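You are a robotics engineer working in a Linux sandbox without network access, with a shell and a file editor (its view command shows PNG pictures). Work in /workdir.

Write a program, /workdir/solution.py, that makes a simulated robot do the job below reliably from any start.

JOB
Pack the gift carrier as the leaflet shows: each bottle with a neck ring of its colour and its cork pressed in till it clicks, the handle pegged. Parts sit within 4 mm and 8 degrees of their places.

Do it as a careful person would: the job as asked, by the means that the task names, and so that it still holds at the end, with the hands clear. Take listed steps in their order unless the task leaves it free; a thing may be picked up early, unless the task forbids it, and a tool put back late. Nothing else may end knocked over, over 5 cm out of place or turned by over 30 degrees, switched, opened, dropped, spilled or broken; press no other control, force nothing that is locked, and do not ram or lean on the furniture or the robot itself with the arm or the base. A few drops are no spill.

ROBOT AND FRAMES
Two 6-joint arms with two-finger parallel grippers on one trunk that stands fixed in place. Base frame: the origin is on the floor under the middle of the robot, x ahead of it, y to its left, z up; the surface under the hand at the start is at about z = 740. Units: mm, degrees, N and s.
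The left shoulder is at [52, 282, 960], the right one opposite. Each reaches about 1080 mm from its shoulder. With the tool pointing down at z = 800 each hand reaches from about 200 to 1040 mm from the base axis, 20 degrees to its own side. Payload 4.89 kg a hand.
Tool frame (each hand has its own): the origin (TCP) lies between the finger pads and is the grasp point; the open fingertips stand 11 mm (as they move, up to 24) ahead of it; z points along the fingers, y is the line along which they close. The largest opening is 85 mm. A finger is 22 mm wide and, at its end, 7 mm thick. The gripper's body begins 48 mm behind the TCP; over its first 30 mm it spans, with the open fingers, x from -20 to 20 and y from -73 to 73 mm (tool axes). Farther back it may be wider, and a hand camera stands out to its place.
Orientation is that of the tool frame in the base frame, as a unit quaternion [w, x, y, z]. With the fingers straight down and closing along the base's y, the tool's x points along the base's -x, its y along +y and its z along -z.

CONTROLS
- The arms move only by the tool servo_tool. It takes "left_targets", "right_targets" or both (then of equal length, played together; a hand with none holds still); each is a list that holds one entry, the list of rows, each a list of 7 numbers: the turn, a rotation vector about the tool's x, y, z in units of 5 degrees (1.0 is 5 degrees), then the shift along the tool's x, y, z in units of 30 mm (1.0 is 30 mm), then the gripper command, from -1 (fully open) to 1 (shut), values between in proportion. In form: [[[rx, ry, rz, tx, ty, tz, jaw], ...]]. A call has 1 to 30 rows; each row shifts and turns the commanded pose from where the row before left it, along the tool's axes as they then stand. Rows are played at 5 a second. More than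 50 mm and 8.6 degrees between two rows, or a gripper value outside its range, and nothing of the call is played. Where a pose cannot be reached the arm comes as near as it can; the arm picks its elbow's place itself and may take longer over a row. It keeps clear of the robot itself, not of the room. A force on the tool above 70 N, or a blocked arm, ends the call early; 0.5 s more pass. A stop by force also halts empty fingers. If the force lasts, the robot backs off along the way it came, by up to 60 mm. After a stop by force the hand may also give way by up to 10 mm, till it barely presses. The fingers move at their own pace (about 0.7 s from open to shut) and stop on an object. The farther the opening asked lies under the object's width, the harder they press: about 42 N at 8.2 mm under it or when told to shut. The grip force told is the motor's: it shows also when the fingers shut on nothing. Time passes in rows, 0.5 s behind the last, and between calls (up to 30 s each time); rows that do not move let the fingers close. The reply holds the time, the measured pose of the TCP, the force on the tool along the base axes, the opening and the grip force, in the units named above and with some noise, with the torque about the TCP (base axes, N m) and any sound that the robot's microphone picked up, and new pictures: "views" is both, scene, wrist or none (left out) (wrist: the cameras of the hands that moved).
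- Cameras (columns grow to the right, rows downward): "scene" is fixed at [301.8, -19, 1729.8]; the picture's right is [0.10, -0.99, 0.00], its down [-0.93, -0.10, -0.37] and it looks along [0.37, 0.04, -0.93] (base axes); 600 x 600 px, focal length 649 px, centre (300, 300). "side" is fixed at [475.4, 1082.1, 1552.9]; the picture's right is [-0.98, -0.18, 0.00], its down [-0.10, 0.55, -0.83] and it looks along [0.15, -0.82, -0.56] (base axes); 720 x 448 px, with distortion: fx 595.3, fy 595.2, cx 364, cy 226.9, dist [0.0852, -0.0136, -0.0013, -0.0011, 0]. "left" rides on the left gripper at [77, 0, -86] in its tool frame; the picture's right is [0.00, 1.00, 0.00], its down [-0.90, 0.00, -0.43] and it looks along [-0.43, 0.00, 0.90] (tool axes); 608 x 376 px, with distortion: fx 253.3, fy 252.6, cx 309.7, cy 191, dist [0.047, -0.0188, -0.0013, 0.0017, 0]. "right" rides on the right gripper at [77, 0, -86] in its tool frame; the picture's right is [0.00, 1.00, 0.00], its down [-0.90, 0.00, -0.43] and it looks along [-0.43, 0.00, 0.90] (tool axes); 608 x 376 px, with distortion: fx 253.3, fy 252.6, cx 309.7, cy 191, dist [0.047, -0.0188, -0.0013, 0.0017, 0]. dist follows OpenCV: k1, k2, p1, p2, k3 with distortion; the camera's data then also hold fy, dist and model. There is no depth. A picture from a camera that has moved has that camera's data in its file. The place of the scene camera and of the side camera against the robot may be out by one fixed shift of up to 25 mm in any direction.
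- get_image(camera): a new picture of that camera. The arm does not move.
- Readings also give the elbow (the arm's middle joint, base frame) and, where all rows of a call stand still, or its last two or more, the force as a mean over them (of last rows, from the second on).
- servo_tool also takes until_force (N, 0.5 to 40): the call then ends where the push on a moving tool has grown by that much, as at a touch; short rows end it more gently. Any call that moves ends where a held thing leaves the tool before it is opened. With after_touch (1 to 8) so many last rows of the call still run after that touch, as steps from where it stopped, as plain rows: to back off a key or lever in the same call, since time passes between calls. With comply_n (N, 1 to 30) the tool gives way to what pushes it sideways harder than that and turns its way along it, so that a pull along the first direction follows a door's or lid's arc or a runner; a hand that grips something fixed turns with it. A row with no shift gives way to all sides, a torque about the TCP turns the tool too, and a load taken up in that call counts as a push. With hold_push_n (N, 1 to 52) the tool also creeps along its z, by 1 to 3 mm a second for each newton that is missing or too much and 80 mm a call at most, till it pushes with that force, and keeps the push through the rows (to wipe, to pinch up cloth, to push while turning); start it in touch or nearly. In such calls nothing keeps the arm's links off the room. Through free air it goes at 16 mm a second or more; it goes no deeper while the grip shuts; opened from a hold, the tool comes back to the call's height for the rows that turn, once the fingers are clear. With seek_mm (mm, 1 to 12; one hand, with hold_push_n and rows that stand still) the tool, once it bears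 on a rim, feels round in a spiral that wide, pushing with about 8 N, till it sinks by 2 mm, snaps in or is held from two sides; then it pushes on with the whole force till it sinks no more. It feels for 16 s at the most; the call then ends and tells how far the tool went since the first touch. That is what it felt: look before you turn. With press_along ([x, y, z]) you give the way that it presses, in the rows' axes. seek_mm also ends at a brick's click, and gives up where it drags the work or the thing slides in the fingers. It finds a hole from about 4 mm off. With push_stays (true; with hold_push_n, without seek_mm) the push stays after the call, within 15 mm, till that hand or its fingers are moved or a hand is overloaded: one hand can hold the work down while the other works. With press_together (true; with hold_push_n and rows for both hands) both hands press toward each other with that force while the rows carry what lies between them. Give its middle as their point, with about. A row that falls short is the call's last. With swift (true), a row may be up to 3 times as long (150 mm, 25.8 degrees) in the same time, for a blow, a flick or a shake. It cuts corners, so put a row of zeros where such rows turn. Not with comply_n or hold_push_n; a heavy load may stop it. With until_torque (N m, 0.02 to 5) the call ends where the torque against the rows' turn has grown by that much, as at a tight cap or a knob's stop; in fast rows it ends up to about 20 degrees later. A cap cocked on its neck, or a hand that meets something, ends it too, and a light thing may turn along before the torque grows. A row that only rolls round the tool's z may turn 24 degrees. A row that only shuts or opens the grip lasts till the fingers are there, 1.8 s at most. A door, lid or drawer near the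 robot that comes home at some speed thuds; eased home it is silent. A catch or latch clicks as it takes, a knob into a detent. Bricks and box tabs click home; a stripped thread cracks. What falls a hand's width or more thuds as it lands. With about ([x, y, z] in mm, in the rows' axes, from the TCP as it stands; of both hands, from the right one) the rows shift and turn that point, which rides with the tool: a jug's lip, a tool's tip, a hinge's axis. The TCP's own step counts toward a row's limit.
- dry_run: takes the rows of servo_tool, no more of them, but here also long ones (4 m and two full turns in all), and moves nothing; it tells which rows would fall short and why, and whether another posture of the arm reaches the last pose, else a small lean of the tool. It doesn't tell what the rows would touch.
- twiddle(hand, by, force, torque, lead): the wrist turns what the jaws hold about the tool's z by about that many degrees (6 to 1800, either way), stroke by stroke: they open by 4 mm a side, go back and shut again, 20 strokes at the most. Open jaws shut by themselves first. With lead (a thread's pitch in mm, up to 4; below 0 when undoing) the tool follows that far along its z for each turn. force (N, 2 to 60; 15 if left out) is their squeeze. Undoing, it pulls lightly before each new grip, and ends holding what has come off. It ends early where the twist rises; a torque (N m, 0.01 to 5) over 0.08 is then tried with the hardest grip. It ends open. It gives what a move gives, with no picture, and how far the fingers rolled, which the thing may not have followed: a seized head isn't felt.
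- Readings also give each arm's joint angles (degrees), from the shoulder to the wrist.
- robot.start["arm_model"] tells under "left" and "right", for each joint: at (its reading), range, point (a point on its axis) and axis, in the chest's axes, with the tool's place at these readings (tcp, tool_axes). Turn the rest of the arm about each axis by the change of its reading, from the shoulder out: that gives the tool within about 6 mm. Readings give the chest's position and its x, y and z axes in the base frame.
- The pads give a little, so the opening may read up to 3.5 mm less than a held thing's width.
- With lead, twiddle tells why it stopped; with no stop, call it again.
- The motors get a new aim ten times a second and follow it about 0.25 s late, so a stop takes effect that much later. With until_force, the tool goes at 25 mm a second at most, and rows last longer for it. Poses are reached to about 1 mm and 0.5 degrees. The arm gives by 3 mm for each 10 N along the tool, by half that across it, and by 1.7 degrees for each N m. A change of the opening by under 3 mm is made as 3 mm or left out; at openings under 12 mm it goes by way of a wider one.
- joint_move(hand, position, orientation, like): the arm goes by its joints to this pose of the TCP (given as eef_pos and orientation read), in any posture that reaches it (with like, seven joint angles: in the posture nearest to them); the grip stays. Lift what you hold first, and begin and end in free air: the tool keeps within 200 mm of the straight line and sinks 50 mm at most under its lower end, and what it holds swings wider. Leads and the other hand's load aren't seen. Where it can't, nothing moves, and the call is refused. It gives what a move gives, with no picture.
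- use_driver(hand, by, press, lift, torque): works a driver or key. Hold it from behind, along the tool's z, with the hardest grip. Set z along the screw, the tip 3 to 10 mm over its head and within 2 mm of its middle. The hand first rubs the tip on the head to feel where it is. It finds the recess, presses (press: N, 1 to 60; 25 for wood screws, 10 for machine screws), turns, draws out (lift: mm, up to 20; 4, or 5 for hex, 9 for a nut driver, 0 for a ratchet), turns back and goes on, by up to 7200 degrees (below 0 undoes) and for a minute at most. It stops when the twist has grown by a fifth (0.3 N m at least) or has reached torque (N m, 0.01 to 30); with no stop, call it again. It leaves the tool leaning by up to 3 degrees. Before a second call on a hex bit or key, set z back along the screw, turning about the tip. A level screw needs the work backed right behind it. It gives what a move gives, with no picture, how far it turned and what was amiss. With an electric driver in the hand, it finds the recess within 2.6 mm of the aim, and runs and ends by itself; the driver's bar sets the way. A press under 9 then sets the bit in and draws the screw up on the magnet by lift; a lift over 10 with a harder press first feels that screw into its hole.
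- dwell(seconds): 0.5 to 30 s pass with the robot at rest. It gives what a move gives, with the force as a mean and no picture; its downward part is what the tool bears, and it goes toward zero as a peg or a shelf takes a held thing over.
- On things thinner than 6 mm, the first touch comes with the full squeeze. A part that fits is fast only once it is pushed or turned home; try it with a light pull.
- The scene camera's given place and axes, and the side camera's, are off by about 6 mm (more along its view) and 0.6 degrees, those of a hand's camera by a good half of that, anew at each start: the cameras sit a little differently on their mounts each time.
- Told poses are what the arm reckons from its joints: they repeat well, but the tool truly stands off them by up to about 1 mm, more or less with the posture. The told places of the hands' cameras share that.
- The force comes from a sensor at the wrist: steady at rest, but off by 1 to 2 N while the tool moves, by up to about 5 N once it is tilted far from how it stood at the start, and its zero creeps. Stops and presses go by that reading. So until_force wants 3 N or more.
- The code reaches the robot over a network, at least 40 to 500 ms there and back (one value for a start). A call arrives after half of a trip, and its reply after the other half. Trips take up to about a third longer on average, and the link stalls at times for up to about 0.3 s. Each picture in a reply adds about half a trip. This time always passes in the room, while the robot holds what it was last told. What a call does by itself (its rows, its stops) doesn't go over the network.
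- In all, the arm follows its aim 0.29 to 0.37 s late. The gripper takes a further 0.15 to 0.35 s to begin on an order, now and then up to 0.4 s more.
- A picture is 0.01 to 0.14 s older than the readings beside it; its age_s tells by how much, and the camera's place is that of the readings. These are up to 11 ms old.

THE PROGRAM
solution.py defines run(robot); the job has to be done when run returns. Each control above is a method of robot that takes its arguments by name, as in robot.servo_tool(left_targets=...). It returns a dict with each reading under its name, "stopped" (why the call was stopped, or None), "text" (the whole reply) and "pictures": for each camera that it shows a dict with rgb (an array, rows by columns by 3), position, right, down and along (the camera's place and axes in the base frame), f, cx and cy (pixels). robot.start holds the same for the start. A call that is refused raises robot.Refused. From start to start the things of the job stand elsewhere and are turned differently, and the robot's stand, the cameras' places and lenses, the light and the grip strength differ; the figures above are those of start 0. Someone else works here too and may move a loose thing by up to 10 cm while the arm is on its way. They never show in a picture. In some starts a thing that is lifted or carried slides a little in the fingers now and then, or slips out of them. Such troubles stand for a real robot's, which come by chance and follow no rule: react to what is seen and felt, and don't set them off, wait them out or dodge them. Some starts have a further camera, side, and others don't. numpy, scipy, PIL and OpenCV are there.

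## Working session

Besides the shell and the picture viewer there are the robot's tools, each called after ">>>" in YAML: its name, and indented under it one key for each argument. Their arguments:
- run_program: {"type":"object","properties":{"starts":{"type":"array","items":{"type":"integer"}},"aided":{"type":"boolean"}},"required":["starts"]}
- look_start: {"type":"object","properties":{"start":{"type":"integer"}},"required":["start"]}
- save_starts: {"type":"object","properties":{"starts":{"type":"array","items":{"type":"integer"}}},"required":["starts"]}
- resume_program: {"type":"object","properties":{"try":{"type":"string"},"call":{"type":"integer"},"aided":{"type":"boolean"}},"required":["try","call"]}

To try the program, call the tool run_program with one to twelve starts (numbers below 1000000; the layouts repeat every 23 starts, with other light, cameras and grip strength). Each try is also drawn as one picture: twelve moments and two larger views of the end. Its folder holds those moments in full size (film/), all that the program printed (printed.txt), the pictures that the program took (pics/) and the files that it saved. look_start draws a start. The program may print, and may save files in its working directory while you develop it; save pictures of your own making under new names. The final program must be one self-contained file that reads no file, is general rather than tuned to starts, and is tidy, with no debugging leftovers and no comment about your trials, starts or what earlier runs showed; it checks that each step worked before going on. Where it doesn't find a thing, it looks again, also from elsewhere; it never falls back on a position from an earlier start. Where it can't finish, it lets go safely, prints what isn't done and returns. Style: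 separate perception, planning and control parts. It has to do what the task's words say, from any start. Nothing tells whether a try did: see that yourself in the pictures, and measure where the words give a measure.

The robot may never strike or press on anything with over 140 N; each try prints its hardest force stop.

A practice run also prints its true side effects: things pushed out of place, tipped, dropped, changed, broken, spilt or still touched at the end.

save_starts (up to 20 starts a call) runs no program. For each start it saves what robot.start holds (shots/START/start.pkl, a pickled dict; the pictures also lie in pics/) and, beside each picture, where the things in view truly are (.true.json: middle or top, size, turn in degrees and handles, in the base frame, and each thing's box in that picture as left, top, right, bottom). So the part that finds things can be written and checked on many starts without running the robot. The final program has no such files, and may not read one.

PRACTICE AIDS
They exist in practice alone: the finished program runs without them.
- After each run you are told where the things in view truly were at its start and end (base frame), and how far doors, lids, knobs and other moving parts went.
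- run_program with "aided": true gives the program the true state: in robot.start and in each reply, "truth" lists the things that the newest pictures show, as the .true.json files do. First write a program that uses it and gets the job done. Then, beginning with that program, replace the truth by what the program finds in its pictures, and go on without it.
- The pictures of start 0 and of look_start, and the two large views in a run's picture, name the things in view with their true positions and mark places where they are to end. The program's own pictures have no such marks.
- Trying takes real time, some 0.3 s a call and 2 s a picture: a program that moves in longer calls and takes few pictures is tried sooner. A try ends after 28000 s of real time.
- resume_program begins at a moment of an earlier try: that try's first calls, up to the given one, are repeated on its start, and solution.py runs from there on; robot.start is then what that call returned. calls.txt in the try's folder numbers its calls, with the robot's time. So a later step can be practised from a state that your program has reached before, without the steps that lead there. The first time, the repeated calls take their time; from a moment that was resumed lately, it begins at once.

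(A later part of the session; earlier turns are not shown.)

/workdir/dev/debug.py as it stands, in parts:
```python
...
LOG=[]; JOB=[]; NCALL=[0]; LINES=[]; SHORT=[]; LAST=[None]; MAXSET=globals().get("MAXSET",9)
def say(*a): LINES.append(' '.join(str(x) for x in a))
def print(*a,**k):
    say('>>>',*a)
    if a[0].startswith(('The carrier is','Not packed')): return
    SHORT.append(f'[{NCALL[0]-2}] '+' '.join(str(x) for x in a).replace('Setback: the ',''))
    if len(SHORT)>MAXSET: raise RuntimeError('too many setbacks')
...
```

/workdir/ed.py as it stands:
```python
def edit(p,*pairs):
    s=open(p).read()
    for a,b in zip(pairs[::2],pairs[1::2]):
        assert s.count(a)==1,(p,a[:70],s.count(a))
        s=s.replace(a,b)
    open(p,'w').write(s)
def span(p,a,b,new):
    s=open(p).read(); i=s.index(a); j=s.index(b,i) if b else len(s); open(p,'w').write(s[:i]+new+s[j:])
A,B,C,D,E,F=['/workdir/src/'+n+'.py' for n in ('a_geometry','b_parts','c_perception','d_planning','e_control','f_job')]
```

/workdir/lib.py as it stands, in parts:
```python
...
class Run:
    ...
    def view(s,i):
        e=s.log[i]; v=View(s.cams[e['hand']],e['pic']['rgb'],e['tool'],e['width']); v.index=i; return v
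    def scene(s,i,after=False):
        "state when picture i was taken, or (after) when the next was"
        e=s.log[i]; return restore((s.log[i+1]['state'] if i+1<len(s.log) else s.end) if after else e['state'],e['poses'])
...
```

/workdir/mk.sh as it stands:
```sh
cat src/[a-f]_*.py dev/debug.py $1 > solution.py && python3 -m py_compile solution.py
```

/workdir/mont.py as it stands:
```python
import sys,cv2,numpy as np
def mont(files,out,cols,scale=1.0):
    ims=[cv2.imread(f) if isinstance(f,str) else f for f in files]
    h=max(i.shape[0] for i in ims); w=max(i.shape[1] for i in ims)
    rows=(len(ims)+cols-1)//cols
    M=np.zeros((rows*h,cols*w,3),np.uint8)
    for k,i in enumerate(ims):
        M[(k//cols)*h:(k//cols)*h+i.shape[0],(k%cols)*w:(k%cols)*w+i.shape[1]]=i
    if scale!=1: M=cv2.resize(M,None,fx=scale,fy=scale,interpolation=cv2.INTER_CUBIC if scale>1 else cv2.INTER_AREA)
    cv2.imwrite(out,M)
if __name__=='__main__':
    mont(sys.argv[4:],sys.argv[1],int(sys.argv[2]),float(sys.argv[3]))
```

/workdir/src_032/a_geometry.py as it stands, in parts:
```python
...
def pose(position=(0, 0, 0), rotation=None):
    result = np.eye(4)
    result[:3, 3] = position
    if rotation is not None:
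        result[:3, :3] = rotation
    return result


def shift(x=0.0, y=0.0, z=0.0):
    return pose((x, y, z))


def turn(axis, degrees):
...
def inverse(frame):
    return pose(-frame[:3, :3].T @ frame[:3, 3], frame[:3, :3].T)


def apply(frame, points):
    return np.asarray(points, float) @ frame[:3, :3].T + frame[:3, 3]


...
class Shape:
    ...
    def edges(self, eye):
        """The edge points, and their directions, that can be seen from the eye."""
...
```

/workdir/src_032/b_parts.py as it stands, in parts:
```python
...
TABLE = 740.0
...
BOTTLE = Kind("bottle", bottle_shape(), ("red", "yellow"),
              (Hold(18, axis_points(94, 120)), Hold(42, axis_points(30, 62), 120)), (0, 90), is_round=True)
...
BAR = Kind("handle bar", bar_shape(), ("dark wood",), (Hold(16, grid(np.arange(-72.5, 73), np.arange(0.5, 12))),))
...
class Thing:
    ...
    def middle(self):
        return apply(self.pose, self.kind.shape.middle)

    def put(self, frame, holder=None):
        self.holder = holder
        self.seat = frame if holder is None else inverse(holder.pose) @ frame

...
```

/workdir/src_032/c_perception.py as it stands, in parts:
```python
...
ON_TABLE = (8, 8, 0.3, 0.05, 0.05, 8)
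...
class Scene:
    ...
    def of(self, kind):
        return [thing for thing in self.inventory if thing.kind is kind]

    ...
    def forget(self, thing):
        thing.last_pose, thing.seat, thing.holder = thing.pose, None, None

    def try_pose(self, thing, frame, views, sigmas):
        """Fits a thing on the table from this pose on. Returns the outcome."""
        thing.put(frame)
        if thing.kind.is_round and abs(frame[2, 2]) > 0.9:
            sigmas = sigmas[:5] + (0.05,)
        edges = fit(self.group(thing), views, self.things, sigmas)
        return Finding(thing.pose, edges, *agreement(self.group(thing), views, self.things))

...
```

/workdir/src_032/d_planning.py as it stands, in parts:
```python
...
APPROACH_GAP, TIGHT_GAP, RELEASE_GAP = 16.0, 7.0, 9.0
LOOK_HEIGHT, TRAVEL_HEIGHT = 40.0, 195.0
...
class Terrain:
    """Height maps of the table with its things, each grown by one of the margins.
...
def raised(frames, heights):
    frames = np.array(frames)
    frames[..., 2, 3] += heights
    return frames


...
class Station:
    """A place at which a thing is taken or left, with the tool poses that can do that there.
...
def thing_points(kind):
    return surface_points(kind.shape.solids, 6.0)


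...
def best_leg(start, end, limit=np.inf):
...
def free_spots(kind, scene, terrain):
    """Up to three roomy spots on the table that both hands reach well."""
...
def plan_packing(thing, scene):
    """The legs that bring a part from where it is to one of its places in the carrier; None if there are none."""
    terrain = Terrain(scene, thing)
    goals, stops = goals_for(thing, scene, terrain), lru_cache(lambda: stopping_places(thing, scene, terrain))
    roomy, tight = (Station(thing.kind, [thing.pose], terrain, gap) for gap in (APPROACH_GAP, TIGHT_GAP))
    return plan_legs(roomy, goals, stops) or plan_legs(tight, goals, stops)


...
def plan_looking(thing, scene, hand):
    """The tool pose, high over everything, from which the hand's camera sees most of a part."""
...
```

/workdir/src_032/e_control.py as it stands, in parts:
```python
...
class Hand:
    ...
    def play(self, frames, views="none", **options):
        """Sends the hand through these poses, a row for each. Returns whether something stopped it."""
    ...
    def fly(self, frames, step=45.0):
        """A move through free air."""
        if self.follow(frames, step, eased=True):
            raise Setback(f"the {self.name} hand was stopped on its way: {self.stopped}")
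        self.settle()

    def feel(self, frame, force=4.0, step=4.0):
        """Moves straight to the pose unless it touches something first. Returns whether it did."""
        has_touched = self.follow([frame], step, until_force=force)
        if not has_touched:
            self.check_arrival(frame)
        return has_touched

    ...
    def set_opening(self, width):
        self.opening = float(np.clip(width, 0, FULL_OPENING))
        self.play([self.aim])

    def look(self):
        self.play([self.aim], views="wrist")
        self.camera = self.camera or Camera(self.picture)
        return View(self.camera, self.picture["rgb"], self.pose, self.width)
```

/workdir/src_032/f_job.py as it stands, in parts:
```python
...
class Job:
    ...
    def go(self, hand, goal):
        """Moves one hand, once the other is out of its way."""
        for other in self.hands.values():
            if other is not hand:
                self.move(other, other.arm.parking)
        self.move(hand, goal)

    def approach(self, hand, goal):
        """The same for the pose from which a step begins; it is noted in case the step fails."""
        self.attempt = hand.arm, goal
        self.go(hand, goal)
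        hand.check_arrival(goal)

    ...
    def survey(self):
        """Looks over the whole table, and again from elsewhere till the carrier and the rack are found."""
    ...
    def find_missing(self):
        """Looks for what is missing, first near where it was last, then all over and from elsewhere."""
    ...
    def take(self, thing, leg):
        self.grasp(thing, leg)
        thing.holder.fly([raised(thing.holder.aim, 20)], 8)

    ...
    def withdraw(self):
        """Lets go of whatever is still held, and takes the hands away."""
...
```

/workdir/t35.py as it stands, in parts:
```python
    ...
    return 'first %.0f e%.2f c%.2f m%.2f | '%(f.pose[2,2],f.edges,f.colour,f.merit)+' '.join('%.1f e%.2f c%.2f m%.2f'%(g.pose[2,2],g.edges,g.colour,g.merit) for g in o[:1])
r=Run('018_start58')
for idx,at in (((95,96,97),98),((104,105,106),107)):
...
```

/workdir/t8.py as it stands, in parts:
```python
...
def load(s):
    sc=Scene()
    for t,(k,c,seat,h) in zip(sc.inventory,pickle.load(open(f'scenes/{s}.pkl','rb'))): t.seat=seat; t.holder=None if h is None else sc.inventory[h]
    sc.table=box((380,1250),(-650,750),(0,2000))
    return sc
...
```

```bash
cd /workdir; export OMP_NUM_THREADS=1; cat dev/debug.py; for e in e9 e10 e11; do echo "== $e"; cat dev/$e.py; done; cat > t45.py <<'EOF'
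from lib import *
def flipped(p,z=45):
    m=pose(apply(p,np.array([0,0,z])))
    return m@turn('z',180)@inverse(m)@p
for name,k,sets in (('018_start58',6,[[39,40,41],[42]]),('032_start137',7,[[47,48,49],[50],[51],[52]])):
    r=Run(name)
    for idx in sets:
        sc=r.scene(idx[-1],True); t=sc.inventory[k]; V=[r.view(i) for i in idx]
        if t.holder is not None: sc=r.scene(idx[-1]); t=sc.inventory[k]
        p=t.pose
        for f in (p,flipped(p)):
            g=sc.try_pose(t,f,V,ON_TABLE)
            print(name,idx,'e%.2f c%.2f seen %.1f merit %.2f'%(g.edges,g.colour,g.seen,g.merit),g.pose[:3,3],g.pose[:3,2],[round(v.edges(t,sc.things)[2],2) for v in V])
EOF
python3 t45.py
```

```text
# ---- debug wrapper (not part of the solution) ----
import pickle,sys,traceback,time as _time,builtins
np.set_printoptions(precision=1,suppress=True,linewidth=200)
LOG=[]; JOB=[]; NCALL=[0]; LINES=[]; SHORT=[]; LAST=[None]; MAXSET=globals().get("MAXSET",9)
def say(*a): LINES.append(' '.join(str(x) for x in a))
def print(*a,**k):
    say('>>>',*a)
    if a[0].startswith(('The carrier is','Not packed')): return
    SHORT.append(f'[{NCALL[0]-2}] '+' '.join(str(x) for x in a).replace('Setback: the ',''))
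    if len(SHORT)>MAXSET: raise RuntimeError('too many setbacks')
def six(T): return np.concatenate([T[:3,3],rotation_vector(T)])
def snap():
    if not JOB: return None
    sc=JOB[0].scene
    return [(None if t.seat is None else t.seat.copy(), None if t.holder is None else t.holder.name if isinstance(t.holder,Hand) else sc.inventory.index(t.holder)) for t in sc.inventory]
def _wrap(cls,name,after=None,before=None):
    if not hasattr(cls,name): return
    f=getattr(cls,name)
    def g(self,*a,**k):
        c=before(self,*a,**k) if before else None
        r=f(self,*a,**k)
        if after: after(self,r,c,*a,**k)
        return r
    setattr(cls,name,g)
_wrap(Job,'__init__',lambda s,r,c,*a:JOB.append(s))
def _read(s,r,c,reply):
    NCALL[0]+=1; s.torque=np.array(reply[s.name+'_ft_torque']); s.reply=LAST[0]=reply
    extra=[l for l in reply['text'].split('\n') if not l.startswith(('left','right','time_s','chest','stopped in row'))]
    st=reply['stopped']
    if NCALL[0]>2 and ((st and 'as was asked' not in st) or any(w in reply['text'].lower() for w in ('sound','click','thud','heard'))): say('      !',NCALL[0]-2,st and st[:150],'|',' '.join(extra)[:300],[k for k in reply if not k.startswith(('left','right','chest'))] if 'KEYS' in globals() else '')
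_wrap(Hand,'read',_read)
def _look(s,v,c):
    v.index=len(LOG); v.truth=s.reply.get('truth')
    LOG.append(dict(hand=s.name,pic=s.picture,tool=v.tool,width=s.width,mount=s.camera.mount.copy(),state=snap(),call=NCALL[0]-2,truth=v.truth,poses={n:h.pose for n,h in JOB[0].hands.items()}))
_wrap(Hand,'look',_look)
def _err(t,v):
    if not v.truth or not t.is_found: return ''
    key={'handle bar':'bar','slot-up divider':'divider','slot-down divider':'divider'}.get(t.kind.name,t.kind.name)
    U=[u for u in v.truth if key in u['name'] and (key!='bottle' or 'carrier' not in u['name'])]
    if not U: return ''
    u=min(U,key=lambda u:np.linalg.norm(u['centre']-t.middle)); d=t.middle-u['centre']
    return '' if np.linalg.norm(d)>40 else f'ERR{d} tilt {u["tilt"]}/{np.degrees(np.arccos(min(1,abs(t.pose[2,2])))):.1f}'
_wrap(Hand,'feel',lambda s,r,c,T,*a,**k:say('    feel',NCALL[0]-2,'HIT' if r else 'free',s.pose[:3,3]-T[:3,3],'F',s.force,'M',(s.torque*1000).round().astype(int)))
_wrap(Hand,'set_opening',lambda s,r,c,*a,**k:say('    open',round(s.opening),s.width,'grip',s.reply[s.name+'_finger_force'],'F',s.force) if s.opening==0 else None)
def _delta(t,c): 
    P=t.pose; return np.concatenate([t.middle-apply(c,t.kind.shape.middle),rotation_vector(P@inverse(c))])
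FITS=[]; _fit=fit
def fit(group,views,others,sigmas,axes=None):
    r=_fit(group,views,others,sigmas,axes); FITS.append((r,group[0].seat.copy())); return r
FOUND=[]
_wrap(Scene,'best_pose',lambda s,r,c,*a:FOUND.append(r))
def _refit(s,r,c,t,v):
    q=('e%.2f c%.2f'%(FOUND[-1].edges,FOUND[-1].colour) if len(FOUND)>c[2] else 'unseen') if t.holder is None else ('e%.2f'%FITS[-1][0] if len(FITS)>c[1] and np.allclose(FITS[-1][1],t.seat) else 'unseen')
    say(f'    v{v.index} {t.kind.name} {"ok" if r else "GONE"}',_delta(t,c[0]),q,_err(t,v))
_wrap(Scene,'refit',_refit,lambda s,t,*a,**k:(t.pose.copy(),len(FITS),len(FOUND)))
def _inhand(s,r,c,t,v):
    if len(FITS)==c[1]: return say(f'    v{v.index} hand unseen')
    say(f'    v{v.index} hand','SLID' if r else '',six(t.seat@inverse(c[0])),'e%.2f alt %.2f'%(FITS[-2][0],FITS[-1][0]),six(FITS[-1][1]@inverse(c[0]))[[0,2,4]],'w',t.holder.width,'F',t.holder.force,_err(t,v))
_wrap(Scene,'fit_in_hand',_inhand,lambda s,t,*a,**k:(t.seat.copy(),len(FITS)))
def _aside(s,r,c,t,v):
    v=v[0]
    say(f'    v{v.index} aside','SLID' if r else '',' '.join('e%.2f %s'%(e,six(st@inverse(c[0]))[[0,2,4]]) for e,st in (FITS[-4],FITS[-1])),_err(t,v))
_wrap(Scene,'fit_from_both_hands',_aside,lambda s,t,*a,**k:(t.seat.copy(),len(FITS)))
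_wrap(Scene,'search',lambda s,r,c,views,*a:say('  search',len(views),[(str(t),np.round(t.middle).tolist(),round(t.pose[2,2],1)) if t.is_found else str(t) for t in c] if len(c)<4 else s.missing and [str(t) for t in s.missing]),lambda s,*a:s.missing)
_wrap(Hand,'push',lambda s,r,c,*a:say('    push','BLOCKED' if r else 'ok','F',s.force,'M',(s.torque*1000).round().astype(int)))
_wrap(Hand,'press_down',lambda s,r,c,*a:say('    press',r,s.heard,'F',s.force))
_wrap(Job,'press_in',None,lambda s,t:say(f'PRESS call {NCALL[0]-2}'))
_wrap(Job,'centre',lambda s,r,c,t:say('  centred',six(t.seat)),lambda s,t:say(f'CENTRE call {NCALL[0]-2}'))
def _tl(T): return '%+.0f/%.0f'%(np.degrees(np.arcsin(T[2,0])),heading(-T[:3,0]))
_wrap(Job,'take',None,lambda s,t,l:say(f'TAKE {t} {t.pose[:3,3]} call {NCALL[0]-2} t{LAST[0]["time_s"]:.0f} {l.hand} c{l.cost:.1f} {_tl(t.pose@l.take)}>{_tl(l.end.pose@l.leave)} tip',apply(l.leave,[0,0,finger_tip(l.width)])))
_wrap(Job,'leave',None,lambda s,t,l:say(f'  LEAVE {l.end.pose[:3,3]} on {l.end.holder} call {NCALL[0]-2}'))
_wrap(Job,'release',None,lambda s,t,st:say('  reached',six(inverse(st.present_way()[-1])@t.pose),'F',t.holder.force))
_run=run
def run(robot):
    try: _run(robot)
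    except Exception as e: say(traceback.format_exc()); SHORT.append(repr(e)[:200])
    open('log.txt','w').write('\n'.join(LINES)+'\n')
    builtins.print(' '.join(SHORT)[:500], '| packed', sum(t.is_packed for t in JOB[0].scene.inventory),'home',sum(t.is_home for t in JOB[0].scene.inventory))
    pickle.dump((LOG,snap()),open('log.pkl','wb'))
_wrap(Scene,'confirm_seat',lambda s,r,c,t,v:say(f'    confirm {t.kind.name} {r} share %.2f'%c[1],[round(e,2) for e,_ in FITS[c[0]:]]),lambda s,t,v:(len(FITS),v.edges(t,s.things)[2]))
== e9
# dividers only; each is let fall once: the first at the lift, the second from higher up beside the rack
PACKING_ORDER=(LOWER_DIVIDER,UPPER_DIVIDER)
_t=Job.take; DROPPED=[LOWER_DIVIDER]
def _tk(s,t,leg):
    _t(s,t,leg)
    if t.kind not in DROPPED:
        DROPPED.append(t.kind); h=t.holder
        if t.kind is UPPER_DIVIDER:
            tool=plan_setting_down(t,s.bulk(h)[0],s.scene); s.go(h,raised(tool,90)@turn('x',5))
        h.set_opening(20); h.set_opening(0)
        raise Setback('dropped for the test')
Job.take=_tk
MAXSET=8
== e10
# puts small parts on the board or against things, then has the job recover them
MAXSET=12
def _put(job,t,where,tilt=0,yaw=0,h=3):
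    ter=Terrain(job.scene,t); st=Station(t.kind,[t.pose],ter,APPROACH_GAP)
    rest=t.kind.rests[t.kind.tilts.index(tilt)]
    goal=raised(where@turn('z',yaw)@rest,h)
    leg=best_leg(st,Station(t.kind,[raised(goal,16),goal],ter,RELEASE_GAP))
    if not leg: say('NO LEG for',t); return False
    job.take(t,leg); hand=t.holder; tool=goal@leg.leave
    job.go(hand,raised(tool,leg.hover)); hand.feel(tool); hand.set_opening(t.width+9); hand.fly([raised(hand.aim,40)],15); job.scene.forget(t)
    return True
def _recover(job,t):
    for _ in range(4):
        try:
            job.find_missing()
            if t.is_found:
                if getattr(t,'force',0): t.force=0; job.fish_out(t); continue
                break
        except Setback as e: print(f'Setback: {e}')
    SHORT.append(f'{t}: '+(str(t.middle.round()) if t.is_found else 'LOST'))
_wrap(Job,'fish_out',None,lambda s,t:say(f'FISH {t} {t.middle} call {NCALL[0]-2}'))
def _run(robot):
    job=Job(robot); job.survey(); sc=job.scene
    near=lambda L:sorted(L,key=lambda t:np.linalg.norm(t.middle-sc.board.middle))
    rings=sc.of(RING)
    for t,where,tilt,yaw in [(near(sc.of(CORK))[0],shift(50,15,21),64,40),(near(sc.of(PEG))[0],shift(-60,10,21),72,100),(near([r for r in rings if r.colour=='yellow'])[0],shift(0,5,21),0,0)]:
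        try:
            if _put(job,t,sc.board.pose@where,tilt,yaw): _recover(job,t)
        except Setback as e: print(f'Setback: {e}')
    for t,tilt in [(near(sc.of(PEG))[-1],72),(near(sc.of(CORK))[1],64),(near([r for r in rings if r.colour=='red'])[0],90)]:
        try:
            spot=next(free_spots(t.kind,sc,Terrain(sc,t)))
            if any(_put(job,t,shift(*spot,TABLE),tilt,yaw,1) for yaw in (0,90,180,270)):
                t.force=t.kind is not RING; _recover(job,t)
                if t.kind is RING: SHORT.append(f'axis {t.pose[2,2]:.1f}')
        except Setback as e: print(f'Setback: {e}')
    job.withdraw()
_gf=ndimage.gaussian_filter
def _gf2(a,*b,**k):
    r=_gf(a,*b,**k); say('  oddness %.3f'%r.max()); return r
ndimage.gaussian_filter=_gf2
== e11
_inspect=Job.inspect
def _stop(s,t): raise RuntimeError('flat again')
Job.inspect=_stop
018_start58 [39, 40, 41] e0.53 c0.79 seen 2.6 merit 1.10 [935.84  16.59 761.03] [-0.76 -0.66 -0.  ] [np.float64(1.0), np.float64(1.0), np.float64(1.0)]
018_start58 [39, 40, 41] e0.42 c0.78 seen 2.6 merit 1.03 [868.68 -40.41 761.17] [ 0.76  0.64 -0.  ] [np.float64(0.93), np.float64(0.9), np.float64(0.96)]
018_start58 [42] e0.63 c0.74 seen 0.7 merit 1.12 [934.52  15.24 761.08] [-0.78 -0.63  0.  ] [np.float64(0.33)]
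018_start58 [42] e0.36 c0.71 seen 0.8 merit 0.92 [868.26 -35.39 761.09] [ 0.8  0.6 -0. ] [np.float64(0.76)]
032_start137 [47, 48, 49] e0.33 c0.70 seen 2.8 merit 0.90 [1020.42  427.71  761.04] [-0.56 -0.83 -0.  ] [np.float64(0.96), np.float64(0.87), np.float64(0.99)]
032_start137 [47, 48, 49] e0.41 c0.65 seen 2.9 merit 0.89 [968.23 353.33 761.  ] [0.6 0.8 0. ] [np.float64(0.61), np.float64(0.49), np.float64(1.0)]
032_start137 [50] e0.37 c0.74 seen 1.0 merit 0.96 [1022.12  430.35  760.99] [-0.55 -0.83  0.  ] [np.float64(0.75)]
032_start137 [50] e0.51 c0.74 seen 1.0 merit 1.05 [972.72 356.5  761.02] [0.56 0.83 0.  ] [np.float64(1.0)]
032_start137 [51] e0.51 c0.62 seen 0.9 merit 0.93 [1018.61  429.32  761.  ] [-0.57 -0.82  0.  ] [np.float64(0.31)]
032_start137 [51] e0.39 c0.61 seen 0.9 merit 0.85 [974.2  355.48 761.01] [0.54 0.84 0.  ] [np.float64(0.73)]
032_start137 [52] e0.06 c0.65 seen 1.0 merit 0.68 [1018.43  430.06  761.  ] [-0.5  -0.87  0.  ] [np.float64(1.0)]
032_start137 [52] e0.44 c0.76 seen 1.0 merit 1.03 [975.14 357.29 761.17] [ 0.51  0.86 -0.  ] [np.float64(1.0)]
```

```bash
cd /workdir; export OMP_NUM_THREADS=1; cat src/e_control.py; cat ed.py; python3 - <<'EOF'
import pickle
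L,_=pickle.load(open('runs/018_start58/log.pkl','rb'))
print([u for u in L[41]['truth'] if 'elder' in u['name']])
EOF
```

```text
# ======================================================================================
# Control
# ======================================================================================

FULL_OPENING = 85.0


class Setback(Exception):
    """A step did not go as planned; the job goes on from what is known now."""


class Hand:
    """One arm with its gripper and camera. The servo's rows are steps, so the commanded pose is kept here."""

    def __init__(self, robot, name):
        self.robot, self.name, self.arm, self.camera, self.heard = robot, name, ARMS[name], None, ""
        self.read(robot.start)
        self.aim, self.opening = self.pose, min(self.width, FULL_OPENING)

    def read(self, reply):
        w, x, y, z = reply[f"{self.name}_orientation"]
        rotation = Rotation.from_quat([x, y, z, w])
        self.picture = (reply.get("pictures") or {}).get(self.name)
        if self.picture:
            axes = np.array([self.picture[axis] for axis in ("right", "down", "along")], float).T
            rotation = Rotation.from_matrix(axes @ CAMERA_MOUNT[:3, :3].T)
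        self.pose = pose(reply[f"{self.name}_eef_pos"], rotation.as_matrix())
        self.width = reply[f"{self.name}_gripper_width"]
        self.force = np.array(reply.get(f"{self.name}_mean force", reply[f"{self.name}_ft_force"]), float)
        self.stopped = reply["stopped"]
        self.heard += str(reply.get("heard", ""))

    def play(self, frames, views="none", **options):
        """Sends the hand through these poses, a row for each. Returns whether something stopped it."""
        for first in range(0, len(frames), 30):
            path, jaw = [self.aim, *frames[first:first + 30]], float(1 - 2 * self.opening / FULL_OPENING)
            steps = [inverse(a) @ b for a, b in zip(path[:-1], path[1:])]
            rows = [[*(rotation_vector(step) / 5).tolist(), *(step[:3, 3] / 30).tolist(), jaw] for step in steps]
            try:
                self.read(self.robot.servo_tool(**{f"{self.name}_targets": [rows]}, views=views, **options))
            except self.robot.Refused as refusal:
                raise Setback(f"a move of the {self.name} hand was refused: {refusal}") from refusal
            self.aim = self.halted_on(path) if self.stopped else path[-1]
            distance, angle = separation(self.aim, self.pose)
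            if "hold_push_n" in options or distance > 4 or angle > 2:
                self.aim = self.pose
            if self.stopped:
                return True
        return False

    def halted_on(self, path):
        """The commanded pose after a stop: on the line of the row that was stopped, as far as the tool got."""
        row = re.search(r"row (\d+)", self.stopped)
        if not row or not 0 < int(row[1]) < len(path):
            return self.pose
        a, b = path[int(row[1]) - 1], path[int(row[1])]
        line = b[:3, 3] - a[:3, 3]
        return between(a, b, (self.pose[:3, 3] - a[:3, 3]) @ line / max(line @ line, 0.25))

    def follow(self, frames, step, eased=False, **options):
        """Moves along these poses by rows of at most this length; the tool leans where it couldn't reach otherwise."""
        frames = np.array([self.aim, *self.arm.within_reach(np.array(frames))])
        turns = Rotation.from_matrix(frames[:, :3, :3])
        gaps = np.maximum(np.linalg.norm(np.diff(frames[:, :3, 3], axis=0), axis=1) / step,
                          np.degrees((turns[:-1].inv() * turns[1:]).magnitude()) / min(step, 7.5))
        marks = np.concatenate([[0], np.cumsum(gaps + 1e-6)])
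        shares = np.linspace(0, 1, int(marks[-1] * (1.6 if eased else 1)) + 2)[1:]
        samples = marks[-1] * ((1 - np.cos(np.pi * shares)) / 2 if eased else shares)
        positions = np.stack([np.interp(samples, marks, frames[:, axis, 3]) for axis in range(3)], axis=1)
        return self.play([pose(*both) for both in zip(positions, Slerp(marks, turns)(samples).as_matrix())], **options)

    def settle(self):
        """In free air, takes the difference between commanded and reached pose beyond the servo's play as drift."""
        offset = self.pose[:3, 3] - self.aim[:3, 3]
        twist = Rotation.from_matrix(self.pose[:3, :3] @ self.aim[:3, :3].T).as_rotvec(degrees=True)
        drift = nudge(np.concatenate([offset - offset.clip(-0.5, 0.5), twist - twist.clip(-0.25, 0.25)]))
        self.aim = pose(self.aim[:3, 3] + drift[:3, 3], drift[:3, :3] @ self.aim[:3, :3])

    def check_arrival(self, frame):
        if separation(self.pose, frame)[0] > 8:
            raise Setback(f"the {self.name} hand falls short of its goal")

    def fly(self, frames, step=45.0):
        """A move through free air."""
        if self.follow(frames, step, eased=True):
            raise Setback(f"the {self.name} hand was stopped on its way: {self.stopped}")
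        self.settle()

    def feel(self, frame, force=4.0, step=4.0):
        """Moves straight to the pose unless it touches something first. Returns whether it did."""
        has_touched = self.follow([frame], step, until_force=force)
        if not has_touched:
            self.check_arrival(frame)
        return has_touched

    def resting_force(self):
        self.play([self.aim] * 3)
        return self.force

    def push(self, frame, free):
        """Like feel, also for what gives way so easily that only the force at rest, less the free one, shows it."""
        way = unit(frame[:3, 3] - self.aim[:3, 3])
        return self.feel(frame, step=3) or (free - self.resting_force()) @ way > 1.8

    def press_down(self, depth):
        """Presses straight down, harder and harder, till something snaps in. Returns whether that was heard."""
        self.heard, end = "", raised(self.aim, -depth)
        for force in (20, 40):
            has_resisted = self.follow([end], 2, until_force=force) or self.force[2] > 15
            if "snap" in self.heard or not has_resisted:
                return "snap" in self.heard
        self.play([self.aim] * 10, hold_push_n=52, press_along=(-self.aim[2, :3]).tolist())
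        return "snap" in self.heard

    def wipe(self, way):
        """Moves sideways by so much while it keeps pressing down lightly."""
        self.follow([moved(self.aim, way)], 4, hold_push_n=9, press_along=(-self.aim[2, :3]).tolist())

    def set_opening(self, width):
        self.opening = float(np.clip(width, 0, FULL_OPENING))
        self.play([self.aim])

    def look(self):
        self.play([self.aim], views="wrist")
        self.camera = self.camera or Camera(self.picture)
        return View(self.camera, self.picture["rgb"], self.pose, self.width)
def edit(p,*pairs):
    s=open(p).read()
    for a,b in zip(pairs[::2],pairs[1::2]):
        assert s.count(a)==1,(p,a[:70],s.count(a))
        s=s.replace(a,b)
    open(p,'w').write(s)
def span(p,a,b,new):
    s=open(p).read(); i=s.index(a); j=s.index(b,i) if b else len(s); open(p,'w').write(s[:i]+new+s[j:])
A,B,C,D,E,F=['/workdir/src/'+n+'.py' for n in ('a_geometry','b_parts','c_perception','d_planning','e_control','f_job')]
[{'name': 'small elderflower bottle', 'centre': [612.0, 112.0, 800.0], 'size': [42.0, 42.0, 120.0], 'yaw': 27.0, 'tilt': 0, 'foot_top_z': [740.0, 860.0]}, {'name': 'small elderflower bottle', 'centre': [891.0, -23.0, 761.0], 'size': [42.0, 42.0, 120.0], 'yaw': 132.0, 'tilt': 90, 'foot_top_z': [733.0, 789.0]}]
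```

```bash
cd /workdir; export OMP_NUM_THREADS=1; cat > dev/e13.py <<'EOF'
# lays each bottle down, finds it, and takes the views of both directions
MAXSET=20
def _topple(job,t,k):
    sc=job.scene; ter=Terrain(sc,t); st=Station(t.kind,[t.pose],ter,APPROACH_GAP)
    for spot in free_spots(BAR,sc,ter):
        goal=shift(*spot,TABLE); leg=best_leg(st,Station(t.kind,[raised(goal,16),goal],ter,RELEASE_GAP))
        if leg and leg.width<20: break
    else: return False
    job.take(t,leg); h=t.holder; tool=goal@leg.leave
    job.go(h,raised(tool,leg.hover))
    tool=tool@turn('y',-32 if tool[2,0]<0 else 32)
    low=apply(tool@t.seat,thing_points(BOTTLE))[:,2].min()
    tool=raised(tool,TABLE+2-low); h.fly([raised(tool,60)]); h.feel(tool); h.set_opening(60); h.play([h.aim]*5); h.fly([raised(h.aim,80)],15); sc.forget(t)
    return True
def _run(robot):
    job=Job(robot); job.survey(); sc=job.scene; B=sc.of(BOTTLE)
    for k,t in enumerate([B[0],B[2],B[3]]):
        try:
            if not _topple(job,t,k): say('no topple'); continue
            n=len(LOG); job.find_missing(); say('CASE',sc.inventory.index(t),n,len(LOG),t.is_found and t.pose[:3,2])
            if not t.is_found or t.pose[2,2]>.5: continue
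            p=t.pose; m=pose(apply(p,np.array([0,0,45.]))); 
            h=job.hands['left' if t.middle[1]>0 else 'right']
            job.go(h,plan_looking(t,sc,h)); h.look()
            for f in (p,m@turn('z',180)@inverse(m)@p):
                t.put(f); legs=plan_packing(t,sc)
                if not legs: say('no legs'); continue
                leg=legs[0]; h=job.hands[leg.hand]
                job.approach(h,raised(f@leg.take,leg.lift)); h.set_opening(leg.width+leg.gap); h.look()
                h.fly([raised(f@leg.take,LOOK_HEIGHT+5)]); h.look()
            t.put(p); say('END',len(LOG))
        except Setback as e: print(f'Setback: {e}')
    job.withdraw()
EOF
sh mk.sh dev/e13.py
```

```text
(no output)
```

>>> run_program:
  starts: [137,120,122,124,127]
  aided: true

```text
start 137: the program ran to its end; ended at 479 s after 144 calls; force stops 0; side effects: none; picture: runs/033_start137/film.png
truly, at the start (base frame, mm): bottle carrier middle [834.0, 109.0, 828.0], turned 37.0 degrees; slotted divider middle [712.0, 293.0, 772.0], turned -94.0 degrees; slotted divider middle [756.0, 289.0, 772.0], turned -94.0 degrees; small sloe gin bottle middle [829.0, 360.0, 800.0], turned -116.0 degrees; neck ring middle [961.0, -45.0, 746.0], turned 124.0 degrees; small sloe gin bottle middle [708.0, 148.0, 800.0], turned 176.0 degrees; neck ring middle [641.0, 232.0, 746.0], turned 105.0 degrees; small elderflower bottle middle [958.0, 334.0, 800.0], turned -60.0 degrees; neck ring middle [690.0, -23.0, 746.0], turned -144.0 degrees; small elderflower bottle middle [890.0, 258.0, 800.0], turned -41.0 degrees; neck ring middle [968.0, 66.0, 746.0], turned -91.0 degrees; handle bar middle [971.0, -187.0, 746.0], turned -64.0 degrees; brass peg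 middle [896.0, 326.0, 754.0], turned -20.0 degrees; brass peg middle [886.0, -35.0, 754.0], turned -90.0 degrees; cork stopper middle [616.0, -149.0, 753.0], turned -105.0 degrees; cork stopper middle [637.0, 180.0, 753.0], turned -81.0 degrees
truly, at the end (base frame, mm): bottle carrier middle [834.0, 109.0, 828.0], turned 37.0 degrees; slotted divider middle [712.0, 293.0, 772.0], turned -94.0 degrees; slotted divider middle [756.0, 289.0, 772.0], turned -94.0 degrees; small sloe gin bottle middle [824.0, 362.0, 800.0], turned -121.0 degrees; neck ring middle [961.0, -45.0, 746.0], turned 124.0 degrees; small sloe gin bottle middle [708.0, 148.0, 800.0], turned 176.0 degrees; neck ring middle [641.0, 232.0, 746.0], turned 105.0 degrees; small elderflower bottle middle [572.0, -335.0, 761.0], turned -165.0 degrees; neck ring middle [690.0, -23.0, 746.0], turned -144.0 degrees; small elderflower bottle middle [565.0, 53.0, 761.0], turned -89.0 degrees; neck ring middle [968.0, 66.0, 746.0], turned -91.0 degrees; handle bar middle [971.0, -187.0, 746.0], turned -64.0 degrees; brass peg middle [896.0, 326.0, 754.0], turned -20.0 degrees; brass peg middle [886.0, -35.0, 754.0], turned -90.0 degrees; cork stopper middle [616.0, -149.0, 753.0], turned -105.0 degrees; cork stopper middle [637.0, 180.0, 753.0], turned -81.0 degrees
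[41] left hand was stopped on its way: stopped in row 5 (left hand): the held thing left the tool; the commanded pose is now the measured one | packed 0 home 0

start 120: the program ran to its end; ended at 408 s after 115 calls; force stops 0; side effects: none; picture: runs/033_start120/film.png
truly, at the start (base frame, mm): bottle carrier middle [731.0, 66.0, 828.0], turned 105.0 degrees; slotted divider middle [673.0, 215.0, 772.0], turned -90.0 degrees; slotted divider middle [717.0, 215.0, 772.0], turned -90.0 degrees; small sloe gin bottle middle [687.0, 320.0, 800.0], turned -134.0 degrees; neck ring middle [559.0, -96.0, 746.0], turned 8.0 degrees; small sloe gin bottle middle [590.0, 89.0, 800.0], turned -144.0 degrees; neck ring middle [685.0, -182.0, 746.0], turned 124.0 degrees; small elderflower bottle middle [833.0, 228.0, 800.0], turned 7.0 degrees; neck ring middle [823.0, -326.0, 746.0], turned 25.0 degrees; small elderflower bottle middle [974.0, 122.0, 800.0], turned -38.0 degrees; neck ring middle [578.0, -17.0, 746.0], turned -108.0 degrees; handle bar middle [998.0, -75.0, 746.0], turned -94.0 degrees; brass peg middle [887.0, -188.0, 754.0], turned -16.0 degrees; brass peg middle [525.0, -248.0, 754.0], turned -17.0 degrees; cork stopper middle [678.0, -95.0, 753.0], turned 130.0 degrees; cork stopper middle [925.0, 7.0, 753.0], turned -55.0 degrees
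truly, at the end (base frame, mm): bottle carrier middle [731.0, 66.0, 828.0], turned 105.0 degrees; slotted divider middle [673.0, 215.0, 772.0], turned -90.0 degrees; slotted divider middle [717.0, 215.0, 772.0], turned -90.0 degrees; small sloe gin bottle middle [516.0, 233.0, 761.0], turned -89.0 degrees; neck ring middle [559.0, -96.0, 746.0], turned 8.0 degrees; small sloe gin bottle middle [590.0, 89.0, 800.0], turned -144.0 degrees; neck ring middle [685.0, -182.0, 746.0], turned 124.0 degrees; small elderflower bottle middle [516.0, 426.0, 761.0], turned -87.0 degrees; neck ring middle [823.0, -326.0, 746.0], turned 25.0 degrees; small elderflower bottle middle [974.0, 122.0, 800.0], turned -38.0 degrees; neck ring middle [578.0, -17.0, 746.0], turned -108.0 degrees; handle bar middle [998.0, -75.0, 746.0], turned -94.0 degrees; brass peg middle [887.0, -188.0, 754.0], turned -16.0 degrees; brass peg middle [525.0, -248.0, 754.0], turned -17.0 degrees; cork stopper middle [678.0, -95.0, 753.0], turned 130.0 degrees; cork stopper middle [925.0, 7.0, 753.0], turned -55.0 degrees
 | packed 0 home 0

start 122: the program ran to its end; ended at 537 s after 159 calls; force stops 0; side effects: none; picture: runs/033_start122/film.png
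truly, at the start (base frame, mm): bottle carrier middle [633.0, 99.0, 828.0], turned 22.0 degrees; slotted divider middle [635.0, 331.0, 772.0], turned -69.0 degrees; slotted divider middle [676.0, 346.0, 772.0], turned -69.0 degrees; small sloe gin bottle middle [882.0, 266.0, 800.0], turned -9.0 degrees; neck ring middle [955.0, 241.0, 746.0], turned 121.0 degrees; small sloe gin bottle middle [875.0, 501.0, 800.0], turned 30.0 degrees; neck ring middle [892.0, -180.0, 746.0], turned -1.0 degrees; small elderflower bottle middle [833.0, 401.0, 800.0], turned 164.0 degrees; neck ring middle [650.0, -11.0, 746.0], turned -28.0 degrees; small elderflower bottle middle [731.0, 220.0, 800.0], turned 87.0 degrees; neck ring middle [941.0, -125.0, 746.0], turned -126.0 degrees; handle bar middle [918.0, 96.0, 746.0], turned 74.0 degrees; brass peg middle [813.0, 86.0, 754.0], turned 60.0 degrees; brass peg middle [784.0, 260.0, 754.0], turned 86.0 degrees; cork stopper middle [989.0, 110.0, 753.0], turned -8.0 degrees; cork stopper middle [836.0, 196.0, 753.0], turned -171.0 degrees
truly, at the end (base frame, mm): bottle carrier middle [633.0, 99.0, 828.0], turned 22.0 degrees; slotted divider middle [635.0, 331.0, 772.0], turned -69.0 degrees; slotted divider middle [676.0, 346.0, 772.0], turned -69.0 degrees; small sloe gin bottle middle [882.0, 266.0, 800.0], turned -9.0 degrees; neck ring middle [955.0, 241.0, 746.0], turned 121.0 degrees; small sloe gin bottle middle [526.0, -201.0, 761.0], turned -93.0 degrees; neck ring middle [892.0, -180.0, 746.0], turned -1.0 degrees; small elderflower bottle middle [515.0, 239.0, 761.0], turned -91.0 degrees; neck ring middle [650.0, -11.0, 746.0], turned -28.0 degrees; small elderflower bottle middle [517.0, -395.0, 761.0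], turned -92.0 degrees; neck ring middle [941.0, -125.0, 746.0], turned -126.0 degrees; handle bar middle [918.0, 96.0, 746.0], turned 74.0 degrees; brass peg middle [813.0, 86.0, 754.0], turned 60.0 degrees; brass peg middle [784.0, 260.0, 754.0], turned 86.0 degrees; cork stopper middle [989.0, 110.0, 753.0], turned -8.0 degrees; cork stopper middle [836.0, 196.0, 753.0], turned -171.0 degrees
 | packed 0 home 0

start 124: the program ran to its end; ended at 549 s after 162 calls; force stops 0; side effects: none; picture: runs/033_start124/film.png
truly, at the start (base frame, mm): bottle carrier middle [836.0, 35.0, 828.0], turned -91.0 degrees; slotted divider middle [699.0, 217.0, 772.0], turned -103.0 degrees; slotted divider middle [742.0, 207.0, 772.0], turned -103.0 degrees; small sloe gin bottle middle [867.0, 155.0, 800.0], turned 111.0 degrees; neck ring middle [589.0, -94.0, 746.0], turned -142.0 degrees; small sloe gin bottle middle [730.0, -32.0, 800.0], turned -37.0 degrees; neck ring middle [913.0, -190.0, 746.0], turned -136.0 degrees; small elderflower bottle middle [601.0, 239.0, 800.0], turned 89.0 degrees; neck ring middle [715.0, -286.0, 746.0], turned -6.0 degrees; small elderflower bottle middle [799.0, 339.0, 800.0], turned 72.0 degrees; neck ring middle [741.0, 86.0, 746.0], turned -57.0 degrees; handle bar middle [926.0, 65.0, 746.0], turned 92.0 degrees; brass peg middle [679.0, -171.0, 754.0], turned 79.0 degrees; brass peg middle [990.0, -81.0, 754.0], turned -52.0 degrees; cork stopper middle [757.0, -166.0, 753.0], turned 166.0 degrees; cork stopper middle [1085.0, -162.0, 753.0], turned 160.0 degrees
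truly, at the end (base frame, mm): bottle carrier middle [836.0, 35.0, 828.0], turned -91.0 degrees; slotted divider middle [699.0, 217.0, 772.0], turned -103.0 degrees; slotted divider middle [742.0, 207.0, 772.0], turned -103.0 degrees; small sloe gin bottle middle [575.0, -236.0, 761.0], turned -33.0 degrees; neck ring middle [589.0, -94.0, 746.0], turned -142.0 degrees; small sloe gin bottle middle [730.0, -32.0, 800.0], turned -37.0 degrees; neck ring middle [913.0, -190.0, 746.0], turned -136.0 degrees; small elderflower bottle middle [565.0, 183.0, 761.0], turned -93.0 degrees; neck ring middle [715.0, -286.0, 746.0], turned -6.0 degrees; small elderflower bottle middle [565.0, 423.0, 761.0], turned -94.0 degrees; neck ring middle [741.0, 86.0, 746.0], turned -57.0 degrees; handle bar middle [926.0, 65.0, 746.0], turned 92.0 degrees; brass peg middle [679.0, -171.0, 754.0], turned 79.0 degrees; brass peg middle [990.0, -81.0, 754.0], turned -52.0 degrees; cork stopper middle [757.0, -166.0, 753.0], turned 166.0 degrees; cork stopper middle [1085.0, -162.0, 753.0], turned 160.0 degrees
 | packed 0 home 0

start 127: the program ran to its end; ended at 400 s after 128 calls; force stops 0; side effects: none; picture: runs/033_start127/film.png
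truly, at the start (base frame, mm): bottle carrier middle [774.0, 89.0, 828.0], turned -100.0 degrees; slotted divider middle [588.0, 235.0, 772.0], turned -75.0 degrees; slotted divider middle [630.0, 246.0, 772.0], turned -75.0 degrees; small sloe gin bottle middle [776.0, 268.0, 800.0], turned 88.0 degrees; neck ring middle [550.0, -54.0, 746.0], turned -77.0 degrees; small sloe gin bottle middle [795.0, 382.0, 800.0], turned 79.0 degrees; neck ring middle [622.0, -71.0, 746.0], turned -156.0 degrees; small elderflower bottle middle [612.0, 112.0, 800.0], turned 27.0 degrees; neck ring middle [583.0, 40.0, 746.0], turned 39.0 degrees; small elderflower bottle middle [889.0, 82.0, 800.0], turned 39.0 degrees; neck ring middle [471.0, -60.0, 746.0], turned 40.0 degrees; handle bar middle [967.0, -162.0, 746.0], turned -27.0 degrees; brass peg middle [877.0, 7.0, 754.0], turned 178.0 degrees; brass peg middle [642.0, -129.0, 754.0], turned 141.0 degrees; cork stopper middle [499.0, 109.0, 753.0], turned -87.0 degrees; cork stopper middle [693.0, 204.0, 753.0], turned 80.0 degrees
truly, at the end (base frame, mm): bottle carrier middle [774.0, 89.0, 828.0], turned -100.0 degrees; slotted divider middle [588.0, 235.0, 772.0], turned -75.0 degrees; slotted divider middle [630.0, 246.0, 772.0], turned -75.0 degrees; small sloe gin bottle middle [847.0, 315.0, 761.0], turned 123.0 degrees; neck ring middle [550.0, -54.0, 746.0], turned -77.0 degrees; small sloe gin bottle middle [795.0, 382.0, 800.0], turned 79.0 degrees; neck ring middle [622.0, -71.0, 746.0], turned -156.0 degrees; small elderflower bottle middle [466.0, 435.0, 761.0], turned 93.0 degrees; neck ring middle [583.0, 40.0, 746.0], turned 39.0 degrees; small elderflower bottle middle [467.0, -248.0, 761.0],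 turned -77.0 degrees; neck ring middle [471.0, -60.0, 746.0], turned 40.0 degrees; handle bar middle [967.0, -162.0, 746.0], turned -27.0 degrees; brass peg middle [877.0, 7.0, 754.0], turned 178.0 degrees; brass peg middle [642.0, -129.0, 754.0], turned 141.0 degrees; cork stopper middle [499.0, 109.0, 753.0], turned -87.0 degrees; cork stopper middle [693.0, 204.0, 753.0], turned 80.0 degrees
[43] left hand was stopped on its way: stopped in row 5 (left hand): the held thing left the tool; the commanded pose is now the measured one | packed 0 home 0
```

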